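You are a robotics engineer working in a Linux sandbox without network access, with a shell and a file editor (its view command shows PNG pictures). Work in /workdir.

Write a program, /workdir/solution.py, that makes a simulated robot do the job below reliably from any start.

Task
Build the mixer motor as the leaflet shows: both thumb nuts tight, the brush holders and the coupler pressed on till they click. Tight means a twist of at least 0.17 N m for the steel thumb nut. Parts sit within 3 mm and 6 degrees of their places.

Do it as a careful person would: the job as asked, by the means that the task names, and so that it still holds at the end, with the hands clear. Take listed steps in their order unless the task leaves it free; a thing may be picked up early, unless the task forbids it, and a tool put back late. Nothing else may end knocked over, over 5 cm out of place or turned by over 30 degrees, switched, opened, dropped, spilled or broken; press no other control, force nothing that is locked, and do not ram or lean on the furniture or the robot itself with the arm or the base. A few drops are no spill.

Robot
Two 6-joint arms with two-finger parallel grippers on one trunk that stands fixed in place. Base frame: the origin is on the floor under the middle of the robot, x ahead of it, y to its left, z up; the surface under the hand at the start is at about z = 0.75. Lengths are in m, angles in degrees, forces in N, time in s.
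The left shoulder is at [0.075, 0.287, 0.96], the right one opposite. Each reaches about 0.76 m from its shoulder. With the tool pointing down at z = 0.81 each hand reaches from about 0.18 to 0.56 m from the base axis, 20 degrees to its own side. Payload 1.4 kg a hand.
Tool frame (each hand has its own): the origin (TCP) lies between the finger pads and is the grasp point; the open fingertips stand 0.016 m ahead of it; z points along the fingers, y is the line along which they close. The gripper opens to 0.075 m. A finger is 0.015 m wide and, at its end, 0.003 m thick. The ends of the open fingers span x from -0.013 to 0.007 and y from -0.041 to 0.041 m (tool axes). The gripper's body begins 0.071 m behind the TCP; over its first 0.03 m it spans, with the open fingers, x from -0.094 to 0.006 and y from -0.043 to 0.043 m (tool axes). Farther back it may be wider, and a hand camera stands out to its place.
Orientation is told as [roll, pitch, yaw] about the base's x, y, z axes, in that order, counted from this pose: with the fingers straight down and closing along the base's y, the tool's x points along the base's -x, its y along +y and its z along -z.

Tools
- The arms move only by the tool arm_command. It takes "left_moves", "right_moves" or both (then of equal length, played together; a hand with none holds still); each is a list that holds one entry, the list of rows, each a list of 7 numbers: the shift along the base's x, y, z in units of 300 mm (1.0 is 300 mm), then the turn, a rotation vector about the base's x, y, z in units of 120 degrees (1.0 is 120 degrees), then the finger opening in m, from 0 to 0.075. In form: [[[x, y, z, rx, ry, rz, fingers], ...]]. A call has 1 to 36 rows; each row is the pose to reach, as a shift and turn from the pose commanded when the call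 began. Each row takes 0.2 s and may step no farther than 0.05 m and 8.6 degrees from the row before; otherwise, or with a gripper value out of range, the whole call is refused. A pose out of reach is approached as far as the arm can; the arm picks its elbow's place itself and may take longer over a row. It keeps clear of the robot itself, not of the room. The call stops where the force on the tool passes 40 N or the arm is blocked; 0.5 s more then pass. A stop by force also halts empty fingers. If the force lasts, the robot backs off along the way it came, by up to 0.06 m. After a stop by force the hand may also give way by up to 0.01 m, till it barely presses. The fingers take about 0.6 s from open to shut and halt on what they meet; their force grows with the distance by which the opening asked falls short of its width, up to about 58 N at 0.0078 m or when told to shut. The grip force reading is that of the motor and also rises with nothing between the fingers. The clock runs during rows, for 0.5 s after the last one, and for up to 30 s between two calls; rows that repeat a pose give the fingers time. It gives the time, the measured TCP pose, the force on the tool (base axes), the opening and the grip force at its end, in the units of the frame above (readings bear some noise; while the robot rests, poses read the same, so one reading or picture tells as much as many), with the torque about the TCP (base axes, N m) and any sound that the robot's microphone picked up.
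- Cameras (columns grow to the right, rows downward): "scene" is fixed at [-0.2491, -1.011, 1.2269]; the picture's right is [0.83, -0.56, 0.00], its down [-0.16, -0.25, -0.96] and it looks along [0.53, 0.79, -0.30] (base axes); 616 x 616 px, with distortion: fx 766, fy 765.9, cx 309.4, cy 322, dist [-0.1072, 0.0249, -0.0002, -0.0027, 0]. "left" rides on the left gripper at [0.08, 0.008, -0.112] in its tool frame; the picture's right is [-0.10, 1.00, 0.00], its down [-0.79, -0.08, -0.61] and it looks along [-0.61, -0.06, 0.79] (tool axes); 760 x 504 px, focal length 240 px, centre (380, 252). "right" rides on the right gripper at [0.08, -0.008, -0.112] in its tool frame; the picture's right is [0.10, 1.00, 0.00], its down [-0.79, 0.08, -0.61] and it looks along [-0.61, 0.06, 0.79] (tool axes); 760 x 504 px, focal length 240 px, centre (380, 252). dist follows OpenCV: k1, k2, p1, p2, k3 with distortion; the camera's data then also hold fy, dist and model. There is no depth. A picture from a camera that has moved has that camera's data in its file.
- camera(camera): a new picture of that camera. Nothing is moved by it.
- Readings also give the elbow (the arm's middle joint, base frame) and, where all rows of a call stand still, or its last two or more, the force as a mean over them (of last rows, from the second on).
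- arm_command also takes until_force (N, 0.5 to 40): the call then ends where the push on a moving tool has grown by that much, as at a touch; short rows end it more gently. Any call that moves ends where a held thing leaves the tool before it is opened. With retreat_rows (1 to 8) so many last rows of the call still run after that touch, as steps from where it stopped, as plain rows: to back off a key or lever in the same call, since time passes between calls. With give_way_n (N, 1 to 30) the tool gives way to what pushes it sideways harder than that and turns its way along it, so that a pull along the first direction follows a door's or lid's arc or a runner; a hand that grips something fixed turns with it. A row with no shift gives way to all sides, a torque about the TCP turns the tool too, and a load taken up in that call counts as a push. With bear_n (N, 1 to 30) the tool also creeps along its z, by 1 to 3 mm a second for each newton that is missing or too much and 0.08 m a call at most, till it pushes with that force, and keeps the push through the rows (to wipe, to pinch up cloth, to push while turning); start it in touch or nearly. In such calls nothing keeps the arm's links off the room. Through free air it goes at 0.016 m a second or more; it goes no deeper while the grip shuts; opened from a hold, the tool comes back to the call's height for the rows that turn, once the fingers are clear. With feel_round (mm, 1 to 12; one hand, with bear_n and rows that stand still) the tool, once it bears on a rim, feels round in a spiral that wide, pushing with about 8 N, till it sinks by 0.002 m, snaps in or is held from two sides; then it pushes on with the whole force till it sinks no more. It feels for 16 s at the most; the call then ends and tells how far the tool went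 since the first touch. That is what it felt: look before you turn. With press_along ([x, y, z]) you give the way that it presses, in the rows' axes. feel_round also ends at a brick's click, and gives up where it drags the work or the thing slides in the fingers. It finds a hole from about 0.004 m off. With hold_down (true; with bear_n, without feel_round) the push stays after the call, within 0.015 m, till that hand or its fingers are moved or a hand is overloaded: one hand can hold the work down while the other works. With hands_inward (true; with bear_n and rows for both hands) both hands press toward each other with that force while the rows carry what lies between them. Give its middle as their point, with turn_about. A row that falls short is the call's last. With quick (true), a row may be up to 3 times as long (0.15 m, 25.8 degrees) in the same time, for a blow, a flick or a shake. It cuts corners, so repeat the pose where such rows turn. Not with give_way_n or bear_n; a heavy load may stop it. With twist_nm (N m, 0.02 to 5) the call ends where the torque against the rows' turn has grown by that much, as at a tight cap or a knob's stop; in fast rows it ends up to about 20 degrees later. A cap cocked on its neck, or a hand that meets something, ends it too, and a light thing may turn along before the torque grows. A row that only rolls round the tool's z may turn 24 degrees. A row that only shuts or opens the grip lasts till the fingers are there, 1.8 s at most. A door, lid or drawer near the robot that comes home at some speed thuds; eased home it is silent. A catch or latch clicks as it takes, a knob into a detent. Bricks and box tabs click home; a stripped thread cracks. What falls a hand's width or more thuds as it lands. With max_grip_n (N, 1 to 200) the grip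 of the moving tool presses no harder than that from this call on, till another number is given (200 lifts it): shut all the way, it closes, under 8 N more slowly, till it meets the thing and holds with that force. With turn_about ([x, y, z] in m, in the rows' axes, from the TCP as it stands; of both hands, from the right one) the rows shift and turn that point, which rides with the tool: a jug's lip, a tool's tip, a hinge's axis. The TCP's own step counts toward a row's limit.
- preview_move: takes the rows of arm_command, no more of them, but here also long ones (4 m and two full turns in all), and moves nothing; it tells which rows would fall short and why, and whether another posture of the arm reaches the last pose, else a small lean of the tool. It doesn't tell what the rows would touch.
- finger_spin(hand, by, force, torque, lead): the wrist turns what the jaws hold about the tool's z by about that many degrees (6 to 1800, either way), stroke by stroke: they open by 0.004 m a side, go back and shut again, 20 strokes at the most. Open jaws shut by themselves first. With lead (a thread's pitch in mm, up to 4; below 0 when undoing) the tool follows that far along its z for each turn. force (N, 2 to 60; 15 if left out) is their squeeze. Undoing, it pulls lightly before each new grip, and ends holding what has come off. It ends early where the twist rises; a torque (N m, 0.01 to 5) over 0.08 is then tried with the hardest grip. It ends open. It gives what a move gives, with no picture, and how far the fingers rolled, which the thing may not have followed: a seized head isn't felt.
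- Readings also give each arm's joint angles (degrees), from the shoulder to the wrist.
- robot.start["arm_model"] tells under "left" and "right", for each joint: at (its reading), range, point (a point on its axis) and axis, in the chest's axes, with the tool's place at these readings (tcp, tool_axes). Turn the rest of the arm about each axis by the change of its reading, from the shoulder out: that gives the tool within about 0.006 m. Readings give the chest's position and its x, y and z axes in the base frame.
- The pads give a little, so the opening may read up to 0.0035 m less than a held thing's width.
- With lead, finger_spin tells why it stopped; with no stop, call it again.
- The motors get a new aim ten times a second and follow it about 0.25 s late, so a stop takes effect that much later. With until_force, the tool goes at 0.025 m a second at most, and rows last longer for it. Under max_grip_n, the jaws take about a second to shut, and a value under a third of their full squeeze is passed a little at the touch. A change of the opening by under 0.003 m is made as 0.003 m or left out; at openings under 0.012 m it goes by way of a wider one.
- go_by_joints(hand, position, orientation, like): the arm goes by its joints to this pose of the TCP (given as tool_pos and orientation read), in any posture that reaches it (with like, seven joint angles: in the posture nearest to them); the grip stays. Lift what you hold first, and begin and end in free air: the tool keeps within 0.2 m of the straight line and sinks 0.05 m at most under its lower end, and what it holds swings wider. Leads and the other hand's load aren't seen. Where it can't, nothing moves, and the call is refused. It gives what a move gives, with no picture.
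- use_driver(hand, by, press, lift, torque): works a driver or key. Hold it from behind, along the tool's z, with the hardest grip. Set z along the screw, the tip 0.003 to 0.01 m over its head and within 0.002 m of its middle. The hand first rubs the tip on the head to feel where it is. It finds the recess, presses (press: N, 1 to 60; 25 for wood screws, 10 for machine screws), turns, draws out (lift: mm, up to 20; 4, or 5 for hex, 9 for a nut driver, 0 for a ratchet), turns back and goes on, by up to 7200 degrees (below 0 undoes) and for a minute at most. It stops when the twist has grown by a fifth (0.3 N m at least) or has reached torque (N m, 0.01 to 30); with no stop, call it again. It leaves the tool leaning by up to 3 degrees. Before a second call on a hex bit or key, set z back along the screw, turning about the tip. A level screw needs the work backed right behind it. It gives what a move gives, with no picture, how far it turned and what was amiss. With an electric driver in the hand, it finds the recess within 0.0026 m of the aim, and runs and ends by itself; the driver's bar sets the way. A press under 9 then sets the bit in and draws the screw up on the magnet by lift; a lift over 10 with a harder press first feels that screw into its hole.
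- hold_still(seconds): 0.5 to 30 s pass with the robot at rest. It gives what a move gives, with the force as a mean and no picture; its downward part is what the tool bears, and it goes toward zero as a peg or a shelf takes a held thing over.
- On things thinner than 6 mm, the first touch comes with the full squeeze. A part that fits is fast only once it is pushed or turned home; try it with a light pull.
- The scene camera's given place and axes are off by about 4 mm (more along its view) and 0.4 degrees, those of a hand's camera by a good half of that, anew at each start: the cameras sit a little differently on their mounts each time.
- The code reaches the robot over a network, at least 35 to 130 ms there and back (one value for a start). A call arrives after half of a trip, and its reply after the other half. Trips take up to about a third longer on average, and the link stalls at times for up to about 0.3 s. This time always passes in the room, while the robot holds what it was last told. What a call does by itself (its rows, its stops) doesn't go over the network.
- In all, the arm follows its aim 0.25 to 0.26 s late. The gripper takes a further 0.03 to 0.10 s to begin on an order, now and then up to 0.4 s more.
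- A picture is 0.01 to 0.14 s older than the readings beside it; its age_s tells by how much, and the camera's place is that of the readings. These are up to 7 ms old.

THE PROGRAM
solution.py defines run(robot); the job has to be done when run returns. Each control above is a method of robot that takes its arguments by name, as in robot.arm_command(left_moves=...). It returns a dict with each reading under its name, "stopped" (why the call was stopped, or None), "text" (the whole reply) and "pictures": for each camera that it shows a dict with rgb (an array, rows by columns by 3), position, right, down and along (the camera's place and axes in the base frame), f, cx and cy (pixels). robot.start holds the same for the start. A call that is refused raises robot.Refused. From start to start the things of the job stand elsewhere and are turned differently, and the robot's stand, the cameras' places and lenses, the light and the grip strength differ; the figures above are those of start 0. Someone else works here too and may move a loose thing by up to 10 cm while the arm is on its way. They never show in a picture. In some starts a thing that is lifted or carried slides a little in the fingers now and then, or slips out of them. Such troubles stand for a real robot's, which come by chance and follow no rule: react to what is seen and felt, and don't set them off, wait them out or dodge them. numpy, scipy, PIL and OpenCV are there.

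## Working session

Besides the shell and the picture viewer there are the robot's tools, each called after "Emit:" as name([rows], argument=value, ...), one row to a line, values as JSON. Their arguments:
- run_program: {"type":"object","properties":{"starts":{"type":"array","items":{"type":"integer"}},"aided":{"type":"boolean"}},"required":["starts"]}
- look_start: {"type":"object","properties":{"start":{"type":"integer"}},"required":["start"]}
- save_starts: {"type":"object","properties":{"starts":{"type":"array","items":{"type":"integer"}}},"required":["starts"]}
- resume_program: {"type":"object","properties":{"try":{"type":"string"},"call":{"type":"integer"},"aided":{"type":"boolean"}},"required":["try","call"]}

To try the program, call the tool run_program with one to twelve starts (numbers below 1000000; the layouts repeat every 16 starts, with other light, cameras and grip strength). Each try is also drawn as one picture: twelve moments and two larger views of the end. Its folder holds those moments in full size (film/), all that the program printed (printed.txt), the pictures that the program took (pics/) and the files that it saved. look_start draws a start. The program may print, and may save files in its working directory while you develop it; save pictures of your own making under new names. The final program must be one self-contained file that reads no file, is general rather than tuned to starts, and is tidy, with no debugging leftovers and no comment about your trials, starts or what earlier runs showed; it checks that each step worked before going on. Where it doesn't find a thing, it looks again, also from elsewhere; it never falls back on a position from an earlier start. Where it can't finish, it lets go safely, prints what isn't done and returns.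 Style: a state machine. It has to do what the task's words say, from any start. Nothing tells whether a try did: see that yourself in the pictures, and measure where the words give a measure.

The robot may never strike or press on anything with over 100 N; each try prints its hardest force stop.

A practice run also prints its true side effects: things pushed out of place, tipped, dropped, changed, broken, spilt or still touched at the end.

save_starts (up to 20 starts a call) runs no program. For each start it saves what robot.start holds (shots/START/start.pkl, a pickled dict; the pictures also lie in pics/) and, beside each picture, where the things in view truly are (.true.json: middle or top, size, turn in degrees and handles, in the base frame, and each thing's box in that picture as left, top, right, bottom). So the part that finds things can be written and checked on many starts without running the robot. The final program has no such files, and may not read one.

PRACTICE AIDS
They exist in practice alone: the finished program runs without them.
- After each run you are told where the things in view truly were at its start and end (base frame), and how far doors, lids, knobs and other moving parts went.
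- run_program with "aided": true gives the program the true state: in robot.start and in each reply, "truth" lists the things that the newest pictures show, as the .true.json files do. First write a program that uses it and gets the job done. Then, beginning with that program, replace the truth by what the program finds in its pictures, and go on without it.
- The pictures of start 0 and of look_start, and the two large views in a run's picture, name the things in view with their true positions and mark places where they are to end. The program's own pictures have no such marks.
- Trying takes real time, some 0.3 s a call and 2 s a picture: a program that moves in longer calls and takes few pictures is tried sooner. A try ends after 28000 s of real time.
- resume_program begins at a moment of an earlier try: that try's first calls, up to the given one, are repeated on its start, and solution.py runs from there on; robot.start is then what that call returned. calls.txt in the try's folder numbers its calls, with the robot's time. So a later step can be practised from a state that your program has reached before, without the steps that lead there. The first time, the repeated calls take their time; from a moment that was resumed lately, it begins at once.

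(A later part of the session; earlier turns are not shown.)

```bash
cd /workdir && cat src/g_fit.py src/h_find.py
```

```text
# ---------------------------------------------------------------- fitting models to pictures

ON_BENCH = np.array([20, 20, 0.3, 0.1, 0.1, 20.0])      # how far a pose may be off, in mm and degrees
AS_SEEN = np.array([2.5, 2.5, 1.2, 0.25, 0.25, 10])     # the same for a known thing, with the camera's error
FOUND, FAINT = 0.22, 0.14                               # how well a thing that is seen matches, and one that may be


class Sighting:
    """The edges of one thing that should show in one view."""

    def __init__(self, view, thing, others=()):
        self.view, shape = view, thing.kind.shape
        points, tangents = shape.outline(carry(inverse(thing.pose), view.eye))
        placed = carry(thing.pose, points)
        keep = view.covers(placed)
        if keep.any():
            keep[keep] = ~view.behind(placed[keep], in_line(view.eye, thing, others))
        self.share = keep.mean()
        self.points, self.tangents = points[keep], tangents[keep]
        run = (view.slopes(placed[keep]) @ (self.tangents @ thing.pose[:3, :3].T)[..., None])[..., 0]
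        self.weights = np.minimum(length(run) * shape.spacing * MM / 2.5, 1)
        self.along = unit(run)
        self.across = self.along[:, ::-1] * [1, -1]
        self.size = self.weights.sum()

    def scores(self, poses):
        """For each pose, how much of the outline lies on edges of the right direction."""
        pick = slice(None, None, len(self.points) // 120 + 1)
        field = sample(self.view.edge_field, self.view.project(carry(poses, self.points[pick])))
        x, y = self.across[pick].T
        return (field * np.c_[x * x - y * y, 2 * x * y]).sum(-1) @ self.weights[pick] * pick.step

    def misses(self, T, reach):
        """Pixels from each model point to the edge that fits it best, and how clear that edge is."""
        steps = np.arange(-reach - 1, reach + 1.01, 0.5)
        line = self.view.project(carry(T, self.points))[:, None] + steps[:, None] * self.across[:, None]
        tones = sum(sample(self.view.tones, line + k * self.along[:, None]) / 3 / TONE_SCALE for k in (-0.8, 0, 0.8))
        slope = length(tones[:, 2:] - tones[:, :-2])
        before, here, after = slope[:, :-2], slope[:, 1:-1], slope[:, 2:]
        miss = steps[2:-2] + 0.25 * (before - after) / np.minimum(before + after - 2 * here, -1e-9)
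        clear = ((here > before) & (here >= after)) * here ** 2 / (here ** 2 + 0.07 ** 2)
        best = np.arange(len(miss)), (clear * here ** 0.3 * np.exp(-0.5 * (miss / (0.6 * reach)) ** 2)).argmax(1)
        return np.clip(miss[best], -reach, reach), clear[best]

    def terms(self, T, reach):
        """Normal equations for a step (mm, degrees) of T."""
        miss, clear = self.misses(T, reach)
        placed = carry(T, self.points)
        J = (self.across[:, None] @ self.view.slopes(placed))[:, 0]
        J = np.c_[J, np.cross(placed - T[:3, 3], J)] * STEP
        weighted = J.T * (self.weights * clear / (1 + (miss / (0.3 * reach)) ** 2))
        return weighted @ J, weighted @ miss

    def match(self, T):
        """The weight of the model points that lie on an edge, beyond those that would by chance."""
        miss, clear = self.misses(T, 2.5)
        close = max(0.6, 0.4 * MM * self.view.focal / self.view.local(T[:3, 3])[2])
        return self.weights @ (clear * (1.4 * np.exp(-0.5 * (miss / close) ** 2) - 0.4))


def in_line(eye, thing, others):
    """Those of the others that may stand between eye and thing."""
    sight, found = thing.middle - eye, []
    for other in others:
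        to_other = other.middle - eye
        along = np.clip(to_other @ sight / (sight @ sight), 0, 1)
        if other is not thing and length(to_other - along * sight) < other.kind.extent + thing.kind.extent:
            found.append(other)
    return found


def sightings(thing, views, others=(), most=6):
    """The views that show most of the thing."""
    near = [view for view in views if view.local(thing.middle)[2] > 0.03 and length(view.eye - thing.middle) < 0.6]
    found = [Sighting(view, thing, others) for view in near if view.covers(thing.skin[::5]).any()]
    return sorted((s for s in found if s.size > (4 if s.share > 0.25 else 50)), key=lambda s: -s.size)[:most]


def refine(thing, seen, spread, reaches=(3, 2.5, 2, 1.5, 1.5), expected=None, axes=np.eye(3)):
    """Moves the thing onto the edges seen. spread, in the given axes, tells how far it may be from expected."""
    if not seen:
        return 0.0
    expected = thing.pose if expected is None else expected
    frame = np.kron(np.eye(2), axes)
    prior, slack = frame @ np.diag(spread ** -2.0) @ frame.T, np.diag(VIEW_SLACK[:3] ** -2)
    shifts = np.zeros((len(seen), 3))
    for reach in reaches:
        H, g, own = prior.copy(), prior @ (gap(thing.pose, expected) / STEP), []
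        for sighting, shift in zip(seen, shifts):
            Hv, gv = sighting.terms(shifted(thing.pose, shift * MM), reach)
            K = np.linalg.solve(Hv[:3, :3] + slack, np.c_[Hv[:3], gv[:3] - slack @ shift]) * (len(seen) > 1)
            H, g = H + Hv - Hv[:, :3] @ K[:, :6], g + gv - Hv[:, :3] @ K[:, 6]
            own.append(K)
        step = np.linalg.solve(H, g)
        thing.pose = nudged(thing.pose, step * STEP)
        shifts += [K[:, 6] - K[:, :6] @ step for K in own]
    matches = [s.match(shifted(thing.pose, shift * MM)) for s, shift in zip(seen, shifts)]
    return sum(matches) / sum(s.size for s in seen)


def steps_grid(*axes):
    """All pose steps that combine the given values (mm and degrees)."""
    return np.stack(np.meshgrid(*axes, indexing="ij"), -1).reshape(-1, 6) * STEP


def either_way(limit, step):
    return step * np.arange(-round(limit / step), round(limit / step) + 1)


def best_of(poses, seen):
    return poses[np.argmax(sum(sighting.scores(poses) for sighting in seen))]


def relocate(thing, views, others=(), reach=6.0):
    """Finds a thing on the bench near where it is thought to be. Returns how well it matches (0 to 1)."""
    seen = sightings(thing, views, others)
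    if not seen:
        return 0.0
    fine = np.degrees(1.5 * MM / length((thing.skin - thing.middle)[:, :2]).max())
    turns = either_way(min(fine * max(3, reach / 1.5), 25), fine) if thing.turns else [0]
    shifts = either_way(reach, 1.0 if reach < 8 else 1.5)
    thing.pose = best_of(nudged(thing.settled, steps_grid(shifts, shifts, [0], [0], [0], turns)), seen[:3])
    return refine(thing, sightings(thing, [s.view for s in seen], others) or seen, ON_BENCH)


def see_again(thing, view, others, reaches, least):
    """Finds a thing in one view, the nearest likeness first. Its pose takes in what the view's own place is off by."""
    before, best = thing.settled, (0.0, thing.pose)
    for reach in reaches:
        thing.pose = before
        relocate(thing, [view], others, reach)
        match = refine(thing, sightings(thing, [view], others), AS_SEEN, (2, 1.5, 1.5), before)
        if match > (best[0] + 0.15 if best[0] else least):
            best = match, thing.pose
        if match > 2 * FOUND:
            break
    thing.pose = best[1]
    return best[0]


def calibrate_by_things(views, calibrations, things, earlier):
    """Bundle adjustment on the things' edges, on top of the earlier equations: it ties the views to the bench."""
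    seen = [sightings(thing, views, things, 8) for thing in things]
    moved = np.zeros(6 * len(views))
    for reach in (2.5, 2, 1.5, 1.5):
        information, pull, solutions = earlier[0].copy(), earlier[1] - earlier[0] @ moved, []
        for thing, own in zip(things, seen):
            H, link = np.diag(ON_BENCH ** -2.0), np.zeros((len(moved), 6))
            g = H @ (gap(thing.pose, thing.settled) / STEP)
            for sighting in own:
                Hv, gv = sighting.terms(thing.pose, reach)
                lever, at = -np.eye(6), 6 * views.index(sighting.view) + np.arange(6)
                lever[:3, 3:] = np.cross(np.eye(3), thing.pose[:3, 3] - sighting.view.eye) * np.radians(1) / MM
                information[np.ix_(at, at)] += lever.T @ Hv @ lever
                pull[at] += lever.T @ gv
                H, g, link[at] = H + Hv, g + gv, lever.T @ Hv
            solutions.append(np.linalg.solve(H, np.c_[link.T, g]))
            information, pull = information - link @ solutions[-1][:, :-1], pull - link @ solutions[-1][:, -1]
        steps = adjust_cameras(views, calibrations, information, pull).ravel()
        moved += steps
        for thing, solution in zip(things, solutions):
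            thing.pose = nudged(thing.pose, (solution[:, -1] - solution[:, :-1] @ steps) * STEP)


# ---------------------------------------------------------------- finding things on the bench

WORK_AREA = np.array([[0.15, -0.58], [0.74, 0.58]])
LEDGES = {"peg board": (PLANK, BLOCK), "frame": (PLATE_TOP,), "motor": (PLATE_TOP,)}    # things may lie on these


class Relief:
    """The edges of several views, laid onto level planes over an area of the bench."""

    CELL = 2 * MM
    RIM = 56        # cells added all round, so that a thing may reach beyond the area

    def __init__(self, views, area):
        self.corner = area[0] - self.RIM * self.CELL
        self.inner = np.ceil((area[1] - area[0]) / self.CELL).astype(int)
        self.size = self.inner + 2 * self.RIM
        cells = np.stack(np.meshgrid(*map(np.arange, self.size)), -1)[::4, ::4]
        ground = np.dstack([self.corner + cells * self.CELL, np.full(cells.shape[:2], BENCH + 0.012)])
        cover = sum(view.sees(ground) * self.trust(view, ground) for view in views) + 0.15
        self.cover = cv2.resize(cv2.blur(cover, (3, 3)).astype(np.float32), tuple(self.size))[..., None]
        self.edges, self.levels = [np.concatenate(part) for part in zip(*map(self.edges_of, views))], {}

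    @staticmethod
    def trust(view, points):
        """Rises to 1 with the number of pixels on a square millimetre."""
        depth = np.maximum(view.local(points)[..., 2], 0.02)
        return np.minimum((view.focal * 1.2 * MM) ** 2 * (view.eye[2] - BENCH) / depth ** 3, 1)

    def edges_of(self, view):
        """Each edge point's place on the bench, its shift for a metre of height, its normal and its weight."""
        pixels, normal, weight = view.edgels
        rays, beside = view.rays(pixels), view.rays(pixels + np.c_[-np.sin(normal), np.cos(normal)])
        keep = (rays[:, 2] < -0.25) & (view.open_field[pixels[:, 1].astype(int), pixels[:, 0].astype(int)] > 0)
        slant, next_slant = (r[keep, :2] / r[keep, 2:] for r in (rays, beside))
        height = view.eye[2] - BENCH
        spots, run = view.eye[:2] - slant * height, (next_slant - slant) * height
        weight = weight[keep] * length(run) / self.CELL * self.trust(view, at_height(spots, BENCH))
        near = (spots > self.corner).all(1) & (spots < self.corner + self.size * self.CELL).all(1)
        keep = near & (length(spots - view.eye[:2]) < 0.45)
        return spots[keep], slant[keep], np.arctan2(run[keep, 1], run[keep, 0]), weight[keep]

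    def level(self, k):
        if k not in self.levels:
            spots, slant, direction, weight = self.edges
            cells = (spots + slant * k * self.CELL - self.corner) / self.CELL
            field = gather(cells, direction, weight, tuple(self.size[::-1]), 0.55) / self.cover
            self.levels[k] = cv2.split(field)
        return self.levels[k]

    def sweep(self, kind, T):
        """For each cell, how well the level edges of a thing lying like T over that cell fit."""
        points, tangents = kind.shape.outline(carry(inverse(T), [0.002, 0.001, BENCH + 2]))
        points, tangents = carry(T, points) - BENCH * UP, tangents @ T[:3, :3].T
        flat = np.flatnonzero((np.abs(tangents[:, 2]) < 0.5) & (points[:, 2] > 2 * MM))
        flat = flat[np.linspace(0, len(flat) - 1, min(len(flat), 56)).astype(int)]
        total = np.zeros(self.inner[::-1], np.float32)
        for (i, j, k), (x, y) in zip(np.round(points[flat] / self.CELL).astype(int), unit(tangents[flat, :2])):
            for field, share in zip(self.level(k), (x * x - y * y, 2 * x * y)):
                cv2.scaleAdd(field[self.RIM + j:, self.RIM + i:][:self.inner[1], :self.inner[0]], share, total, total)
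        return total / len(flat)

    def candidates(self, kind, rest, taken):
        """Things of the kind, resting so, at free places where they fit; the best first."""
        period = kind.period if rest[0] != 90 else 180 if kind.reversible else 360
        yaws = spaced(0, period, min(np.degrees(3 * MM / kind.extent), 15))[:-1] if period else [0]
        best, best_yaw = np.full(self.inner[::-1], -1, np.float32), np.zeros(self.inner[::-1], np.float32)
        for yaw in yaws:
            total = self.sweep(kind, kind.resting(rest, yaw, (0, 0)))
            best_yaw[total > best] = yaw
            np.maximum(best, total, out=best)
        rows, columns = np.nonzero((best >= cv2.dilate(best, np.ones((9, 9), np.uint8))) & (best > 0.04))
        order = np.argsort(-best[rows, columns])[:60]
        spots = self.corner + (np.c_[columns, rows][order] + self.RIM) * self.CELL
        for yaw, spot in zip(best_yaw[rows, columns][order], spots):
            thing = Thing(kind, kind.resting(rest, yaw, spot), rest)
            if not crowded(thing, taken):
                yield thing


def colour_fit(thing, views, others=(), inset=-0.01):
    """How like the thing's own colour its marks look (0 to 1); if it can, by those that lie inset from its outline."""
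    shape, fits = thing.kind.shape, []
    if shape.colour is None:
        return 1.0
    marks = carry(thing.pose, shape.marks)
    for view in views:
        eye = carry(inverse(thing.pose), view.eye)
        shown = (view.covers(marks) & ~hidden(eye, shape.marks, shape.solids, MM)
                 & ~view.behind(marks, in_line(view.eye, thing, others)))
        inner = shown & hidden(eye, 2 * shape.marks - eye, shape.solids, inset)
        if shown.any():
            colour = np.median(view.colours(marks[inner if inner.any() else shown]), 0)
            red, green, blue = np.log((colour + 5) / (shape.colour + 5))
            misses = np.array([green / 0.6, (red - green) / 0.22, (green - blue) / 0.27])
            fits.append(np.exp(-0.5 * misses @ misses))
    return np.mean(fits) if fits else 0.5


def rate(thing, views, others=(), reach=3.0):
    """Settles the thing where it fits best nearby and rates it by edges and colour."""
    match = relocate(thing, views, others, reach)
    if match < FAINT:
        return 0.0
    return match * (0.4 + 0.6 * colour_fit(thing, [s.view for s in sightings(thing, views, others)], others))


def overlap(a, b):
    """Whether one of two things reaches well into the other; a peg may."""
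    if length(a.middle - b.middle) > a.kind.extent + b.kind.extent:
        return False
    tests = [(b, a.skin)] if b.kind is BOARD else [(p, np.vstack([q.skin, q.middle])) for p, q in ((a, b), (b, a))]
    return any(depth_in(carry(inverse(p.pose), points), p.kind.shape.solids).max() > 2 * MM for p, points in tests)


def depth_in(points, solids):
    """How deep each point lies in the solids; outside them, about minus its distance."""
    return np.max([-(points @ planes[:, :3].T + planes[:, 3]).max(-1) for planes in solids], 0)


def search(wanted, views, known, area=WORK_AREA, any_rest=False, least=FOUND):
    """Looks for things of the wanted kinds beside the known ones, the large ones first."""
    if not wanted:
        return []
    relief, found = Relief(views, area), []
    for group in (group for group in (KINDS[:2], KINDS[2:6], KINDS[6:]) if set(group) & set(wanted)):
        rated, taken = [], known + found
        bases = [(base, Relief(views, bounds(base.skin))) for base in taken
                 if base.kind.name in LEDGES and (any_rest or base.kind is BOARD) and within(base.skin, area).any()]
        ledges = [(base, over, top) for base, over in bases for top in LEDGES[base.kind.name][:1 + any_rest]]
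        for kind in (kind for kind in group if kind in wanted):
            for tip, lift in kind.rests if any_rest else kind.rests[:1]:
                things = list(islice(relief.candidates(kind, (tip, lift), taken), 5 + len(wanted) // 3))
                for base, over, top in ledges:
                    on_ledge = over.candidates(kind, (tip, lift + top), taken)
                    things += islice((thing for thing in on_ledge if stands_over(thing, base, top)), 2)
                rated += [(rate(thing, views, taken), thing) for thing in things]
        for rating, thing in sorted(rated, key=lambda pair: -pair[0]):
            room = sum(other.kind is thing.kind for other in found) < wanted.count(thing.kind)
            if rating > least and room and not crowded(thing, known + found):
                found.append(thing)
    return found


def lacking(kinds):
    """The kind of each thing of the job that is not among these."""
    return [kind for kind in KINDS for _ in range(kind.count - kinds.count(kind))]


def crowded(thing, others):
    return any(overlap(thing, other) for other in others)


def stands_over(thing, base, top):
    foot = at_height(thing.middle[:2], BENCH + (top - 4) * MM)
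    return depth_in(carry(inverse(base.pose), foot), base.kind.shape.solids) > -MM


def bounds(points, margin=0.0):
    return np.array([points[:, :2].min(0) - margin, points[:, :2].max(0) + margin])


def within(points, area):
    return (points[..., :2] >= area[0]).all(-1) & (points[..., :2] <= area[1]).all(-1)
```

```bash
cd /workdir && cat src/i_hand.py src/j_world.py
```

```text
# ---------------------------------------------------------------- moving a hand

ROW_UNITS = np.r_[np.full(3, 0.3), np.full(3, np.radians(120))]
ROW_TURN = np.radians(7)
MAX_ROWS = 36
MOTOR_STIFFNESS = np.array([78, 78, 78, 10, 10, 10])        # N m per radian
MOTOR_TURNS = np.eye(6)                                     # a motor that tilts its link tilts those beyond it too
MOTOR_TURNS[1, 2] = MOTOR_TURNS[1, 3] = MOTOR_TURNS[2, 3] = 1


class Setback(Exception):
    """Something did not go as meant; the job goes on from a fresh look."""


def rows_needed(step, pace):
    return np.maximum(length(step[..., :3]) / pace, length(step[..., 3:]) / ROW_TURN)


def straight(start, end, pace):
    """Poses, one a row, on the straight line to end."""
    step = gap(start, end)
    count = int(rows_needed(step, pace) * 0.999) + 1
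    return nudged(start, step * np.arange(1, count + 1)[:, None] / count)


def swing(hand, start, end, pace):
    """Joint angles, one set a row, on the way between two postures; the ends are eased."""
    way = np.linspace(start, end, 41)
    tools = chain(hand, way)[0]
    effort = np.r_[0, np.cumsum(rows_needed(gap(tools[:-1], tools[1:]), pace) + 1e-6)]
    marks = np.linspace(0, effort[-1], int(effort[-1] + 0.5) + 2)[1:]
    marks = np.insert(marks, -1, marks[-1] - marks[0] / 4)
    return start + np.interp(marks, effort, np.linspace(0, 1, 41))[:, None] * (end - start)


class Hand:
    """One arm: what it reads, what it was told, and what it holds."""

    def __init__(self, robot, name, calibrations):
        self.robot, self.name, self.calibrations = robot, name, calibrations
        self.clicked = False
        self.note(robot.start)
        self.lens = carry(inverse(self.read), robot.start["pictures"][name]["position"])
        self.command, self.opening = self.read, min(self.width, WIDEST)
        self.lag = np.zeros(6)      # the command leads the reading by this step
        self.load = None            # the held thing, with its pose in the tool's axes
        self.gripped = None         # that pose when it was gripped or last slid

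    def note(self, reply):
        turned = Rotation.from_euler("xyz", reply[f"{self.name}_orientation"], degrees=True)
        self.read = pose(turned.as_matrix() @ DOWN, reply[f"{self.name}_tool_pos"])
        self.joints = joints_for(self.name, self.read)
        self.width, self.force = reply[f"{self.name}_width"], np.array(reply[f"{self.name}_wrist_force"])
        self.twist = reply[f"{self.name}_torque"][2]
        self.stopped, self.text = reply.get("stopped"), reply.get("text", "")
        self.listen(reply)

    def listen(self, reply):
        self.clicked |= bool(re.search(r"^heard.*(snap|click)", reply.get("text", ""), re.MULTILINE))

    @property
    def calibration(self):
        return self.calibrations[self.name]

    @property
    def tool(self):
        """Where the tool truly is."""
        return self.calibration.tool_at(self.joints)

    @property
    def held(self):
        return Thing(self.load.kind, self.tool @ self.load.pose)

    @property
    def grips(self):
        """Whether something keeps the fingers from closing as far as they were told."""
        return self.width > self.opening + 3 * MM

    def as_read(self, T):
        return chain(self.name, self.calibration.joints_for(T))[0]

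    def look(self):
        """A picture, taken once the hand has come to rest."""
        for _ in range(3):
            reply = self.robot.camera(camera=self.name)
            self.listen(reply)
            picture = reply["pictures"][self.name]
            if length(picture["position"] - carry(self.read, self.lens)) < MM:
                break
            self.send(self.command[None])
        return View(picture, self.calibration, self.joints, float(np.clip(self.width, 0, WIDEST)))

    def send(self, commands, **options):
        """Plays commanded poses, one a row, passing over a few that are out of reach. Tells whether it got through."""
        skips = 0
        while len(commands):
            commands = np.vstack([straight(a, b, 0.049) for a, b in zip([self.command, *commands], commands)])
            steps = gap(self.command, commands[:MAX_ROWS])
            count = max(1, np.cumprod(length(steps[:, 3:]) < np.radians(120)).sum())
            rows = np.c_[steps[:count] / ROW_UNITS, np.full(count, self.opening)]
            self.note(self.robot.arm_command(**{f"{self.name}_moves": [rows.tolist()]}, **options))
            short = re.search(r"out of reach.*?row (\d+).*?short by ([\d.]+) m", self.text)
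            if self.stopped:
                self.forget_command()
                return False
            if short:
                count, skips = int(short[1]), skips + 1
                self.fall_short(*[self.command, *commands][count - 1:count + 1], float(short[2]))
                if skips > 6 or length(self.force) > 8:
                    return False
            else:
                self.command = commands[count - 1]
            commands = commands[count:]
        return True

    def fall_short(self, before, wanted, short_by):
        """A row out of reach leaves the command where the hand got to, or would have, had nothing held it up."""
        if length(gap(self.read, wanted)[:3]) < short_by + 0.012 and length(self.force) <= 8:
            self.forget_command()
        else:
            step = gap(before, wanted)
            self.command = nudged(before, step * (1 - short_by / max(length(step[:3]), short_by, MM)))

    def forget_command(self):
        """After a stop the robot takes the place it has reached as its command."""
        self.command, self.lag = self.read, np.zeros(6)

    def ease_off(self):
        """Takes the command back to the blocked hand. A hand that goes along was not blocked, but told otherwise."""
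        self.send(self.read[None])
        self.lag = np.zeros(6)
        if not self.load and length(gap(self.read, self.command)[:3]) > 0.02:
            self.forget_command()

    def move_freely(self, commands):
        if not self.send(commands):
            raise Setback(f"the {self.name} hand was stopped: {self.stopped or 'out of reach'}")
        lead = gap(self.read, self.command)
        if length(gap(self.read, commands[-1])[:3]) > (0.05 if self.load else 0.03):
            self.ease_off()
            raise Setback(f"the {self.name} hand fell short")
        self.lag = self.lag + 0.4 * (lead - self.lag)

    def follow(self, postures, pace=0.04):
        """Goes through free air by way of these joint angles."""
        legs = zip([joints_for(self.name, self.command)] + postures, postures)
        self.move_freely(chain(self.name, np.vstack([swing(self.name, a, b, pace) for a, b in legs]))[0])

    def aim(self, T):
        """The command that should bring the tool to T."""
        return nudged(self.as_read(T), self.lag)

    def glide(self, T, pace=0.015):
        self.move_freely(straight(self.command, self.aim(T), pace))

    def arrive(self, T, tolerance=MM, tries=4):
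        """Glides to T until friction leaves the tool close enough."""
        for _ in range(tries):
            self.glide(T)
            if np.abs(gap(self.tool, T)[:3]).max() < tolerance:
                break

    def work_to(self, T, radius=0.0, pace=MM, linger=0):
        """Goes slowly toward T against whatever it meets, circling on the way to find a hole."""
        end = self.aim(T)
        way = np.array(list(straight(self.command, end, pace)) + [end] * linger)
        rows = np.arange(len(way))
        phase, size = 1.4 * rows, radius * np.minimum(1, rows[::-1] / 4)
        self.send(shifted(way, size[:, None] * np.c_[np.cos(phase), np.sin(phase), 0 * phase]))

    def drag(self, T):
        """Pulls what the fingers hold over the bench to T, leading by as much as its friction takes."""
        lead = 0.012 * unit(gap(self.tool, T)[:3] * [1, 1, 0])
        for _ in range(3):
            self.work_to(shifted(T, lead), pace=6 * MM)
            miss = gap(self.tool, T)[:3] * [1, 1, 0]
            if length(miss) < 5 * MM:
                break
            lead += unit(miss) * min(length(miss), 0.012)
        self.work_to(self.tool, pace=6 * MM)

    def push(self, T, point, force):
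        """Has the tool, held up at T, push straight down at point (in its axes): each motor aims past its place."""
        q = self.calibration.joints_for(T)
        heights = carry(chain(self.name, q + 0.01 * np.vstack([np.zeros(6), MOTOR_TURNS]))[0], point[None])[:, 0, 2]
        torques = -force * (heights[1:] - heights[0]) / np.radians(0.01)
        end = nudged(chain(self.name, q + np.degrees(torques / MOTOR_STIFFNESS) @ MOTOR_TURNS)[0], self.lag)
        return self.send(np.vstack([straight(self.command, end, 3.5 * MM), end[None]]))

    def set_fingers(self, opening):
        self.opening = float(np.clip(opening, 0, WIDEST))
        self.send(self.command[None])

    def open_round(self, width, spare):
        """Opens the fingers by spare on either side of something this wide."""
        for _ in range(3):
            self.set_fingers(width + 2 * spare)
            if self.width > width + spare / 2:
                break

    def grip(self, width):
        """Squeezes hard on something that should be this wide."""
        before = self.opening
        self.set_fingers(width - 9 * MM)
        if not self.grips or self.width > width + 3 * MM:
            self.set_fingers(before)
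            raise Setback(f"the {self.name} hand has no proper hold")


# ---------------------------------------------------------------- the room as the robot knows it

FAR = 0.03      # clearances are measured up to this
WRIST = box_corners(-84, -4, 40, -280, -200)


def robot_cloud():
    """Points on the robot's own shelf, arm bases and mast, with the distance that it keeps from them."""
    shelf = [(x, y, 0.858) for x in spaced(0.08, 0.172, 0.02) for y in spaced(-0.445, 0.445, 0.012)]
    front = [(0.172, y, z) for z in (0.797, 0.812, 0.827, 0.842) for y in spaced(-0.445, 0.445, 0.012)]
    posts = [(*spot, z) for at in ((0.06, 0.3), (0.06, -0.3), (0, 0))
             for spot in ring(0.05, 10, at) for z in spaced(0.86, 1.1, 0.025)]
    return np.array(shelf + front + posts)


def leaning_plane(spots):
    """x = a + b * y + c * height of the leaflet's face, and the spots on it."""
    terms = np.c_[np.ones(len(spots)), spots[:, 1], spots[:, 2] - BENCH]
    samples = np.random.default_rng(0).integers(len(spots), size=(300, 3))
    planes = (np.linalg.pinv(terms[samples]) @ spots[samples, :1])[..., 0]
    on_plane = np.abs(planes @ terms.T - spots[:, 0]) < 4 * MM
    on_plane = on_plane[np.argmax(on_plane.sum(1) * (np.abs(planes[:, 1]) < 0.6) * (np.abs(planes[:, 2]) < 1))]
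    return np.linalg.lstsq(terms[on_plane], spots[on_plane, 0], rcond=None)[0], on_plane


def clutter_clouds(spots, things):
    """Points on whatever else stands on the bench, and on a guard line that carries on the leaflet's foot."""
    skins = np.vstack([thing.skin for thing in things])
    spots = spots[((spots > [0.2, -0.8, BENCH + 0.012]) & (spots < [0.95, 0.8, BENCH + 0.4])).all(1)]
    spots = spots[cKDTree(skins[:, :2]).query(spots[:, :2])[0] > 0.02]
    clouds, guard = [robot_cloud()], np.zeros((0, 3))
    if len(spots) > 40:
        (a, b, c), on_plane = leaning_plane(spots)
        low, high = np.percentile(spots[on_plane, 1], [1, 99]) + [-0.04, 0.04]
        y, z = (grid.ravel() for grid in np.meshgrid(spaced(low, high, 0.012), spaced(0, 0.35, 0.012)))
        clouds.append(np.c_[a + b * y + c * z, y, BENCH + z])
        y, z = (grid.ravel() for grid in np.meshgrid(spaced(-0.6, 0.6, 0.015), spaced(0, 0.11, 0.015)))
        guard = np.c_[a + b * y + 0.02, y, BENCH + z][(y > high) | (z < 0.03)]
        spots = spots[~on_plane & (spots[:, 0] < a + b * spots[:, 1] + 0.06)]
    backed = cKDTree(spots).query(spots, 3)[0][:, -1] < 0.03
    clouds += [spaced(spot * [1, 1, 0] + BENCH * UP, spot, 0.012) for spot in spots[backed]]
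    return np.vstack(clouds), guard


class Bulk:
    """The gripper, with what it holds, as convex pieces in the tool's axes."""

    def __init__(self, opening, load=None):
        pieces = gripper_pieces(opening) + CAMERA + [WRIST] + ([load.skin] if load else [])
        solids = gripper_solids(round(opening / MM))
        solids = solids + [half_spaces(piece) for piece in pieces[len(solids):]]
        self.planes = np.vstack(solids).astype(np.float32)
        self.firsts = np.cumsum([0] + [len(planes) for planes in solids[:-1]])
        self.corners = np.vstack(pieces)
        self.box = self.corners.min(0) - FAR, self.corners.max(0) + FAR

    def clearance(self, tools, cloud):
        """For each tool pose, the distance to the nearest point of the cloud."""
        corners, result = carry(tools, self.corners), np.full(len(tools), FAR)
        cloud = cloud[((cloud > corners.min((0, 1)) - FAR) & (cloud < corners.max((0, 1)) + FAR)).all(1)]
        for i, T in enumerate(tools):
            local = (cloud - T[:3, 3]) @ T[:3, :3]
            local = local[((local > self.box[0]) & (local < self.box[1])).all(1)].astype(np.float32)
            if len(local):
                outside = np.maximum.reduceat(self.planes[:, :3] @ local.T + self.planes[:, 3:], self.firsts)
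                result[i] = min(result[i], outside.min())
        return result

    def height(self, tools, behind=np.inf):
        """How far the lowest corner is above the bench; only those with the tool's z under behind count."""
        return (tools[..., 2, :3] @ self.corners[self.corners[:, 2] < behind].T).min(-1) + tools[..., 2, 3] - BENCH


class World:
    """The loose parts, the motor as far as it is built, and what else is in the way."""

    def __init__(self, things, spots, arms):
        self.arms = arms        # each hand's calibration
        self.shunned = []       # tool poses at which something has gone wrong
        self.things = [thing for thing in things if thing.kind is not FRAME]
        self.motor = next(thing for thing in things if thing.kind is FRAME)
        self.fitted = []        # things with their poses in the frame's axes
        self.clutter, self.guard = clutter_clouds(spots, things)
        ground = np.vstack([thing.skin[:, :2] for thing in things])
        self.area, self.outline = bounds(ground), half_spaces(ground)

    def inland(self, spots):
        """How far spots lie within the stretch that is surely bench, as things lay on it."""
        return -(spots @ self.outline[:, :2].T + self.outline[:, 2]).max(-1)

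    def everything(self, *without):
        return [thing for thing in self.things + [self.motor] if thing not in without]

    def cloud(self, *without):
        return np.vstack([thing.skin for thing in self.everything(*without)] + [self.clutter, self.guard])

    def drop_guard(self, thing):
        """Gives up the guard line near a thing that cannot be had otherwise. Tells whether any of it was there."""
        near = length(self.guard[:, :2] - thing.middle[:2]) < 0.14
        self.guard = self.guard[~near]
        return near.any()

    def add_fitted(self, part):
        self.fitted.append(part)
        shape = Shape(2.5).join(FRAME.shape, np.eye(4))
        for part in self.fitted:
            shape.join(part.kind.shape, part.pose)
        self.motor.kind = Kind("motor", shape, STUD_TOP, period=180)

    def missing(self, in_work=()):
        """The kind of each thing whose place is not known."""
        return lacking([thing.kind for thing in self.things + self.fitted] + [FRAME, *in_work])

    def update(self, views, area, in_work, least):
        """Forgets the things in the area that are not where they were, and looks there for the missing ones."""
        for thing in (thing for thing in self.everything() if within(thing.middle, area)):
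            others, before = self.everything(thing), thing.pose
            near = [view for view in views if length(view.eye - thing.middle) < 0.32]
            if len(sightings(thing, near, others)) > 1 and relocate(thing, near, others) < (FAINT + least) / 2:
                thing.pose = before
                if thing is self.motor:
                    self.find_motor(views, area)
                else:
                    self.things.remove(thing)
        for thing in search(self.missing(in_work), views, self.everything(), area, True, least):
            self.things.append(thing)
            self.clutter = self.clutter[length(self.clutter[:, :2] - thing.middle[:2]) > thing.kind.radius + 0.005]

    def find_motor(self, views, area):
        for frame in search([FRAME], views, [], area):
            yaw = heading(self.motor.pose) + wrap(heading(frame.pose) - heading(self.motor.pose), 180)
            self.motor.pose = FRAME.resting(frame.rest, yaw, frame.middle[:2])

    def free_spots(self, thing, reserved, count=24):
        """Well-spread places on the bench with the most room for the thing and the fingers."""
        spots = spots_in(self.area, 0.012)
        spots = spots[self.inland(spots) > thing.kind.radius - 0.01]
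        room = cKDTree(np.vstack([self.cloud(thing)[:, :2], *reserved])).query(spots)[0]
        room = np.minimum(room - max(thing.kind.radius + 0.006, 0.032), 0.032) - 0.005 * np.abs(spots[:, 1])
        chosen = []
        while len(chosen) < count and room.max() > 0:
            chosen.append(spots[np.argmax(room)])
            room[length(spots - chosen[-1]) < 0.05] = 0
        return chosen


def spots_in(area, step):
    return np.stack(np.meshgrid(*(spaced(a, b, step) for a, b in np.transpose(area))), -1).reshape(-1, 2)


def raised(hand, q, height):
    """A posture near q with the tool at least this high, drawn in as far as the reach demands."""
    T = chain(hand, q)[0]
    inward = -about("z", q[0])[:, 0] * np.arange(0, 0.3, 0.01)[:, None]
    position = T[:3, 3] + max(0, height - T[2, 3]) * UP + inward
    eased = tool_axes(q[0], np.clip(q[3], 5, 35), q[4] / 2) @ about("z", -q[5])
    postures = joints_for(hand, np.stack([pose(R, position) for R in (T[:3, :3], eased)], 1).reshape(-1, 4, 4))
    detour = np.add.outer(length(inward), [0, 0.04]).ravel()
    return postures[np.argmin(detour + 0.1 * np.maximum(5 - joint_room(postures), 0))]


def route(arm, start, end, cloud, bulk):
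    """Postures by which the arm gets from one posture to another with room to spare, going no higher than it must."""
    hand, heights = arm.hand, (0.83, 0.87, 0.91, 0.95, 1.0)
    plans = [[]] + [[raised(hand, start, z), raised(hand, end, z)] for z in heights]
    plans += [[raised(hand, start, a), raised(hand, (start + end) / 2, 1.02), raised(hand, end, b)]
              for a in heights[::2] for b in heights[::2]]
    best = -np.inf, None
    for plan in plans:
        postures = [start] + plan + [end]
        tools = arm.tool_at(np.vstack([start] + [swing(hand, a, b, 0.015) for a, b in zip(postures, postures[1:])]))
        room = np.minimum(bulk.clearance(tools, cloud), bulk.height(tools))
        gone = np.r_[0, np.cumsum(length(np.diff(tools[:, :3, 3], axis=0)))]
        needed = np.minimum(0.024, np.minimum(room[0] + 0.15 * gone, room[-1] + 0.15 * (gone[-1] - gone)))
        best = max(best, ((room - needed).min(), postures[1:]), key=lambda pair: pair[0])
        if best[0] > -2 * MM:
            break
    if best[0] < -0.016:
        raise Setback(f"the {hand} hand has no free way")
    return best[1]
```

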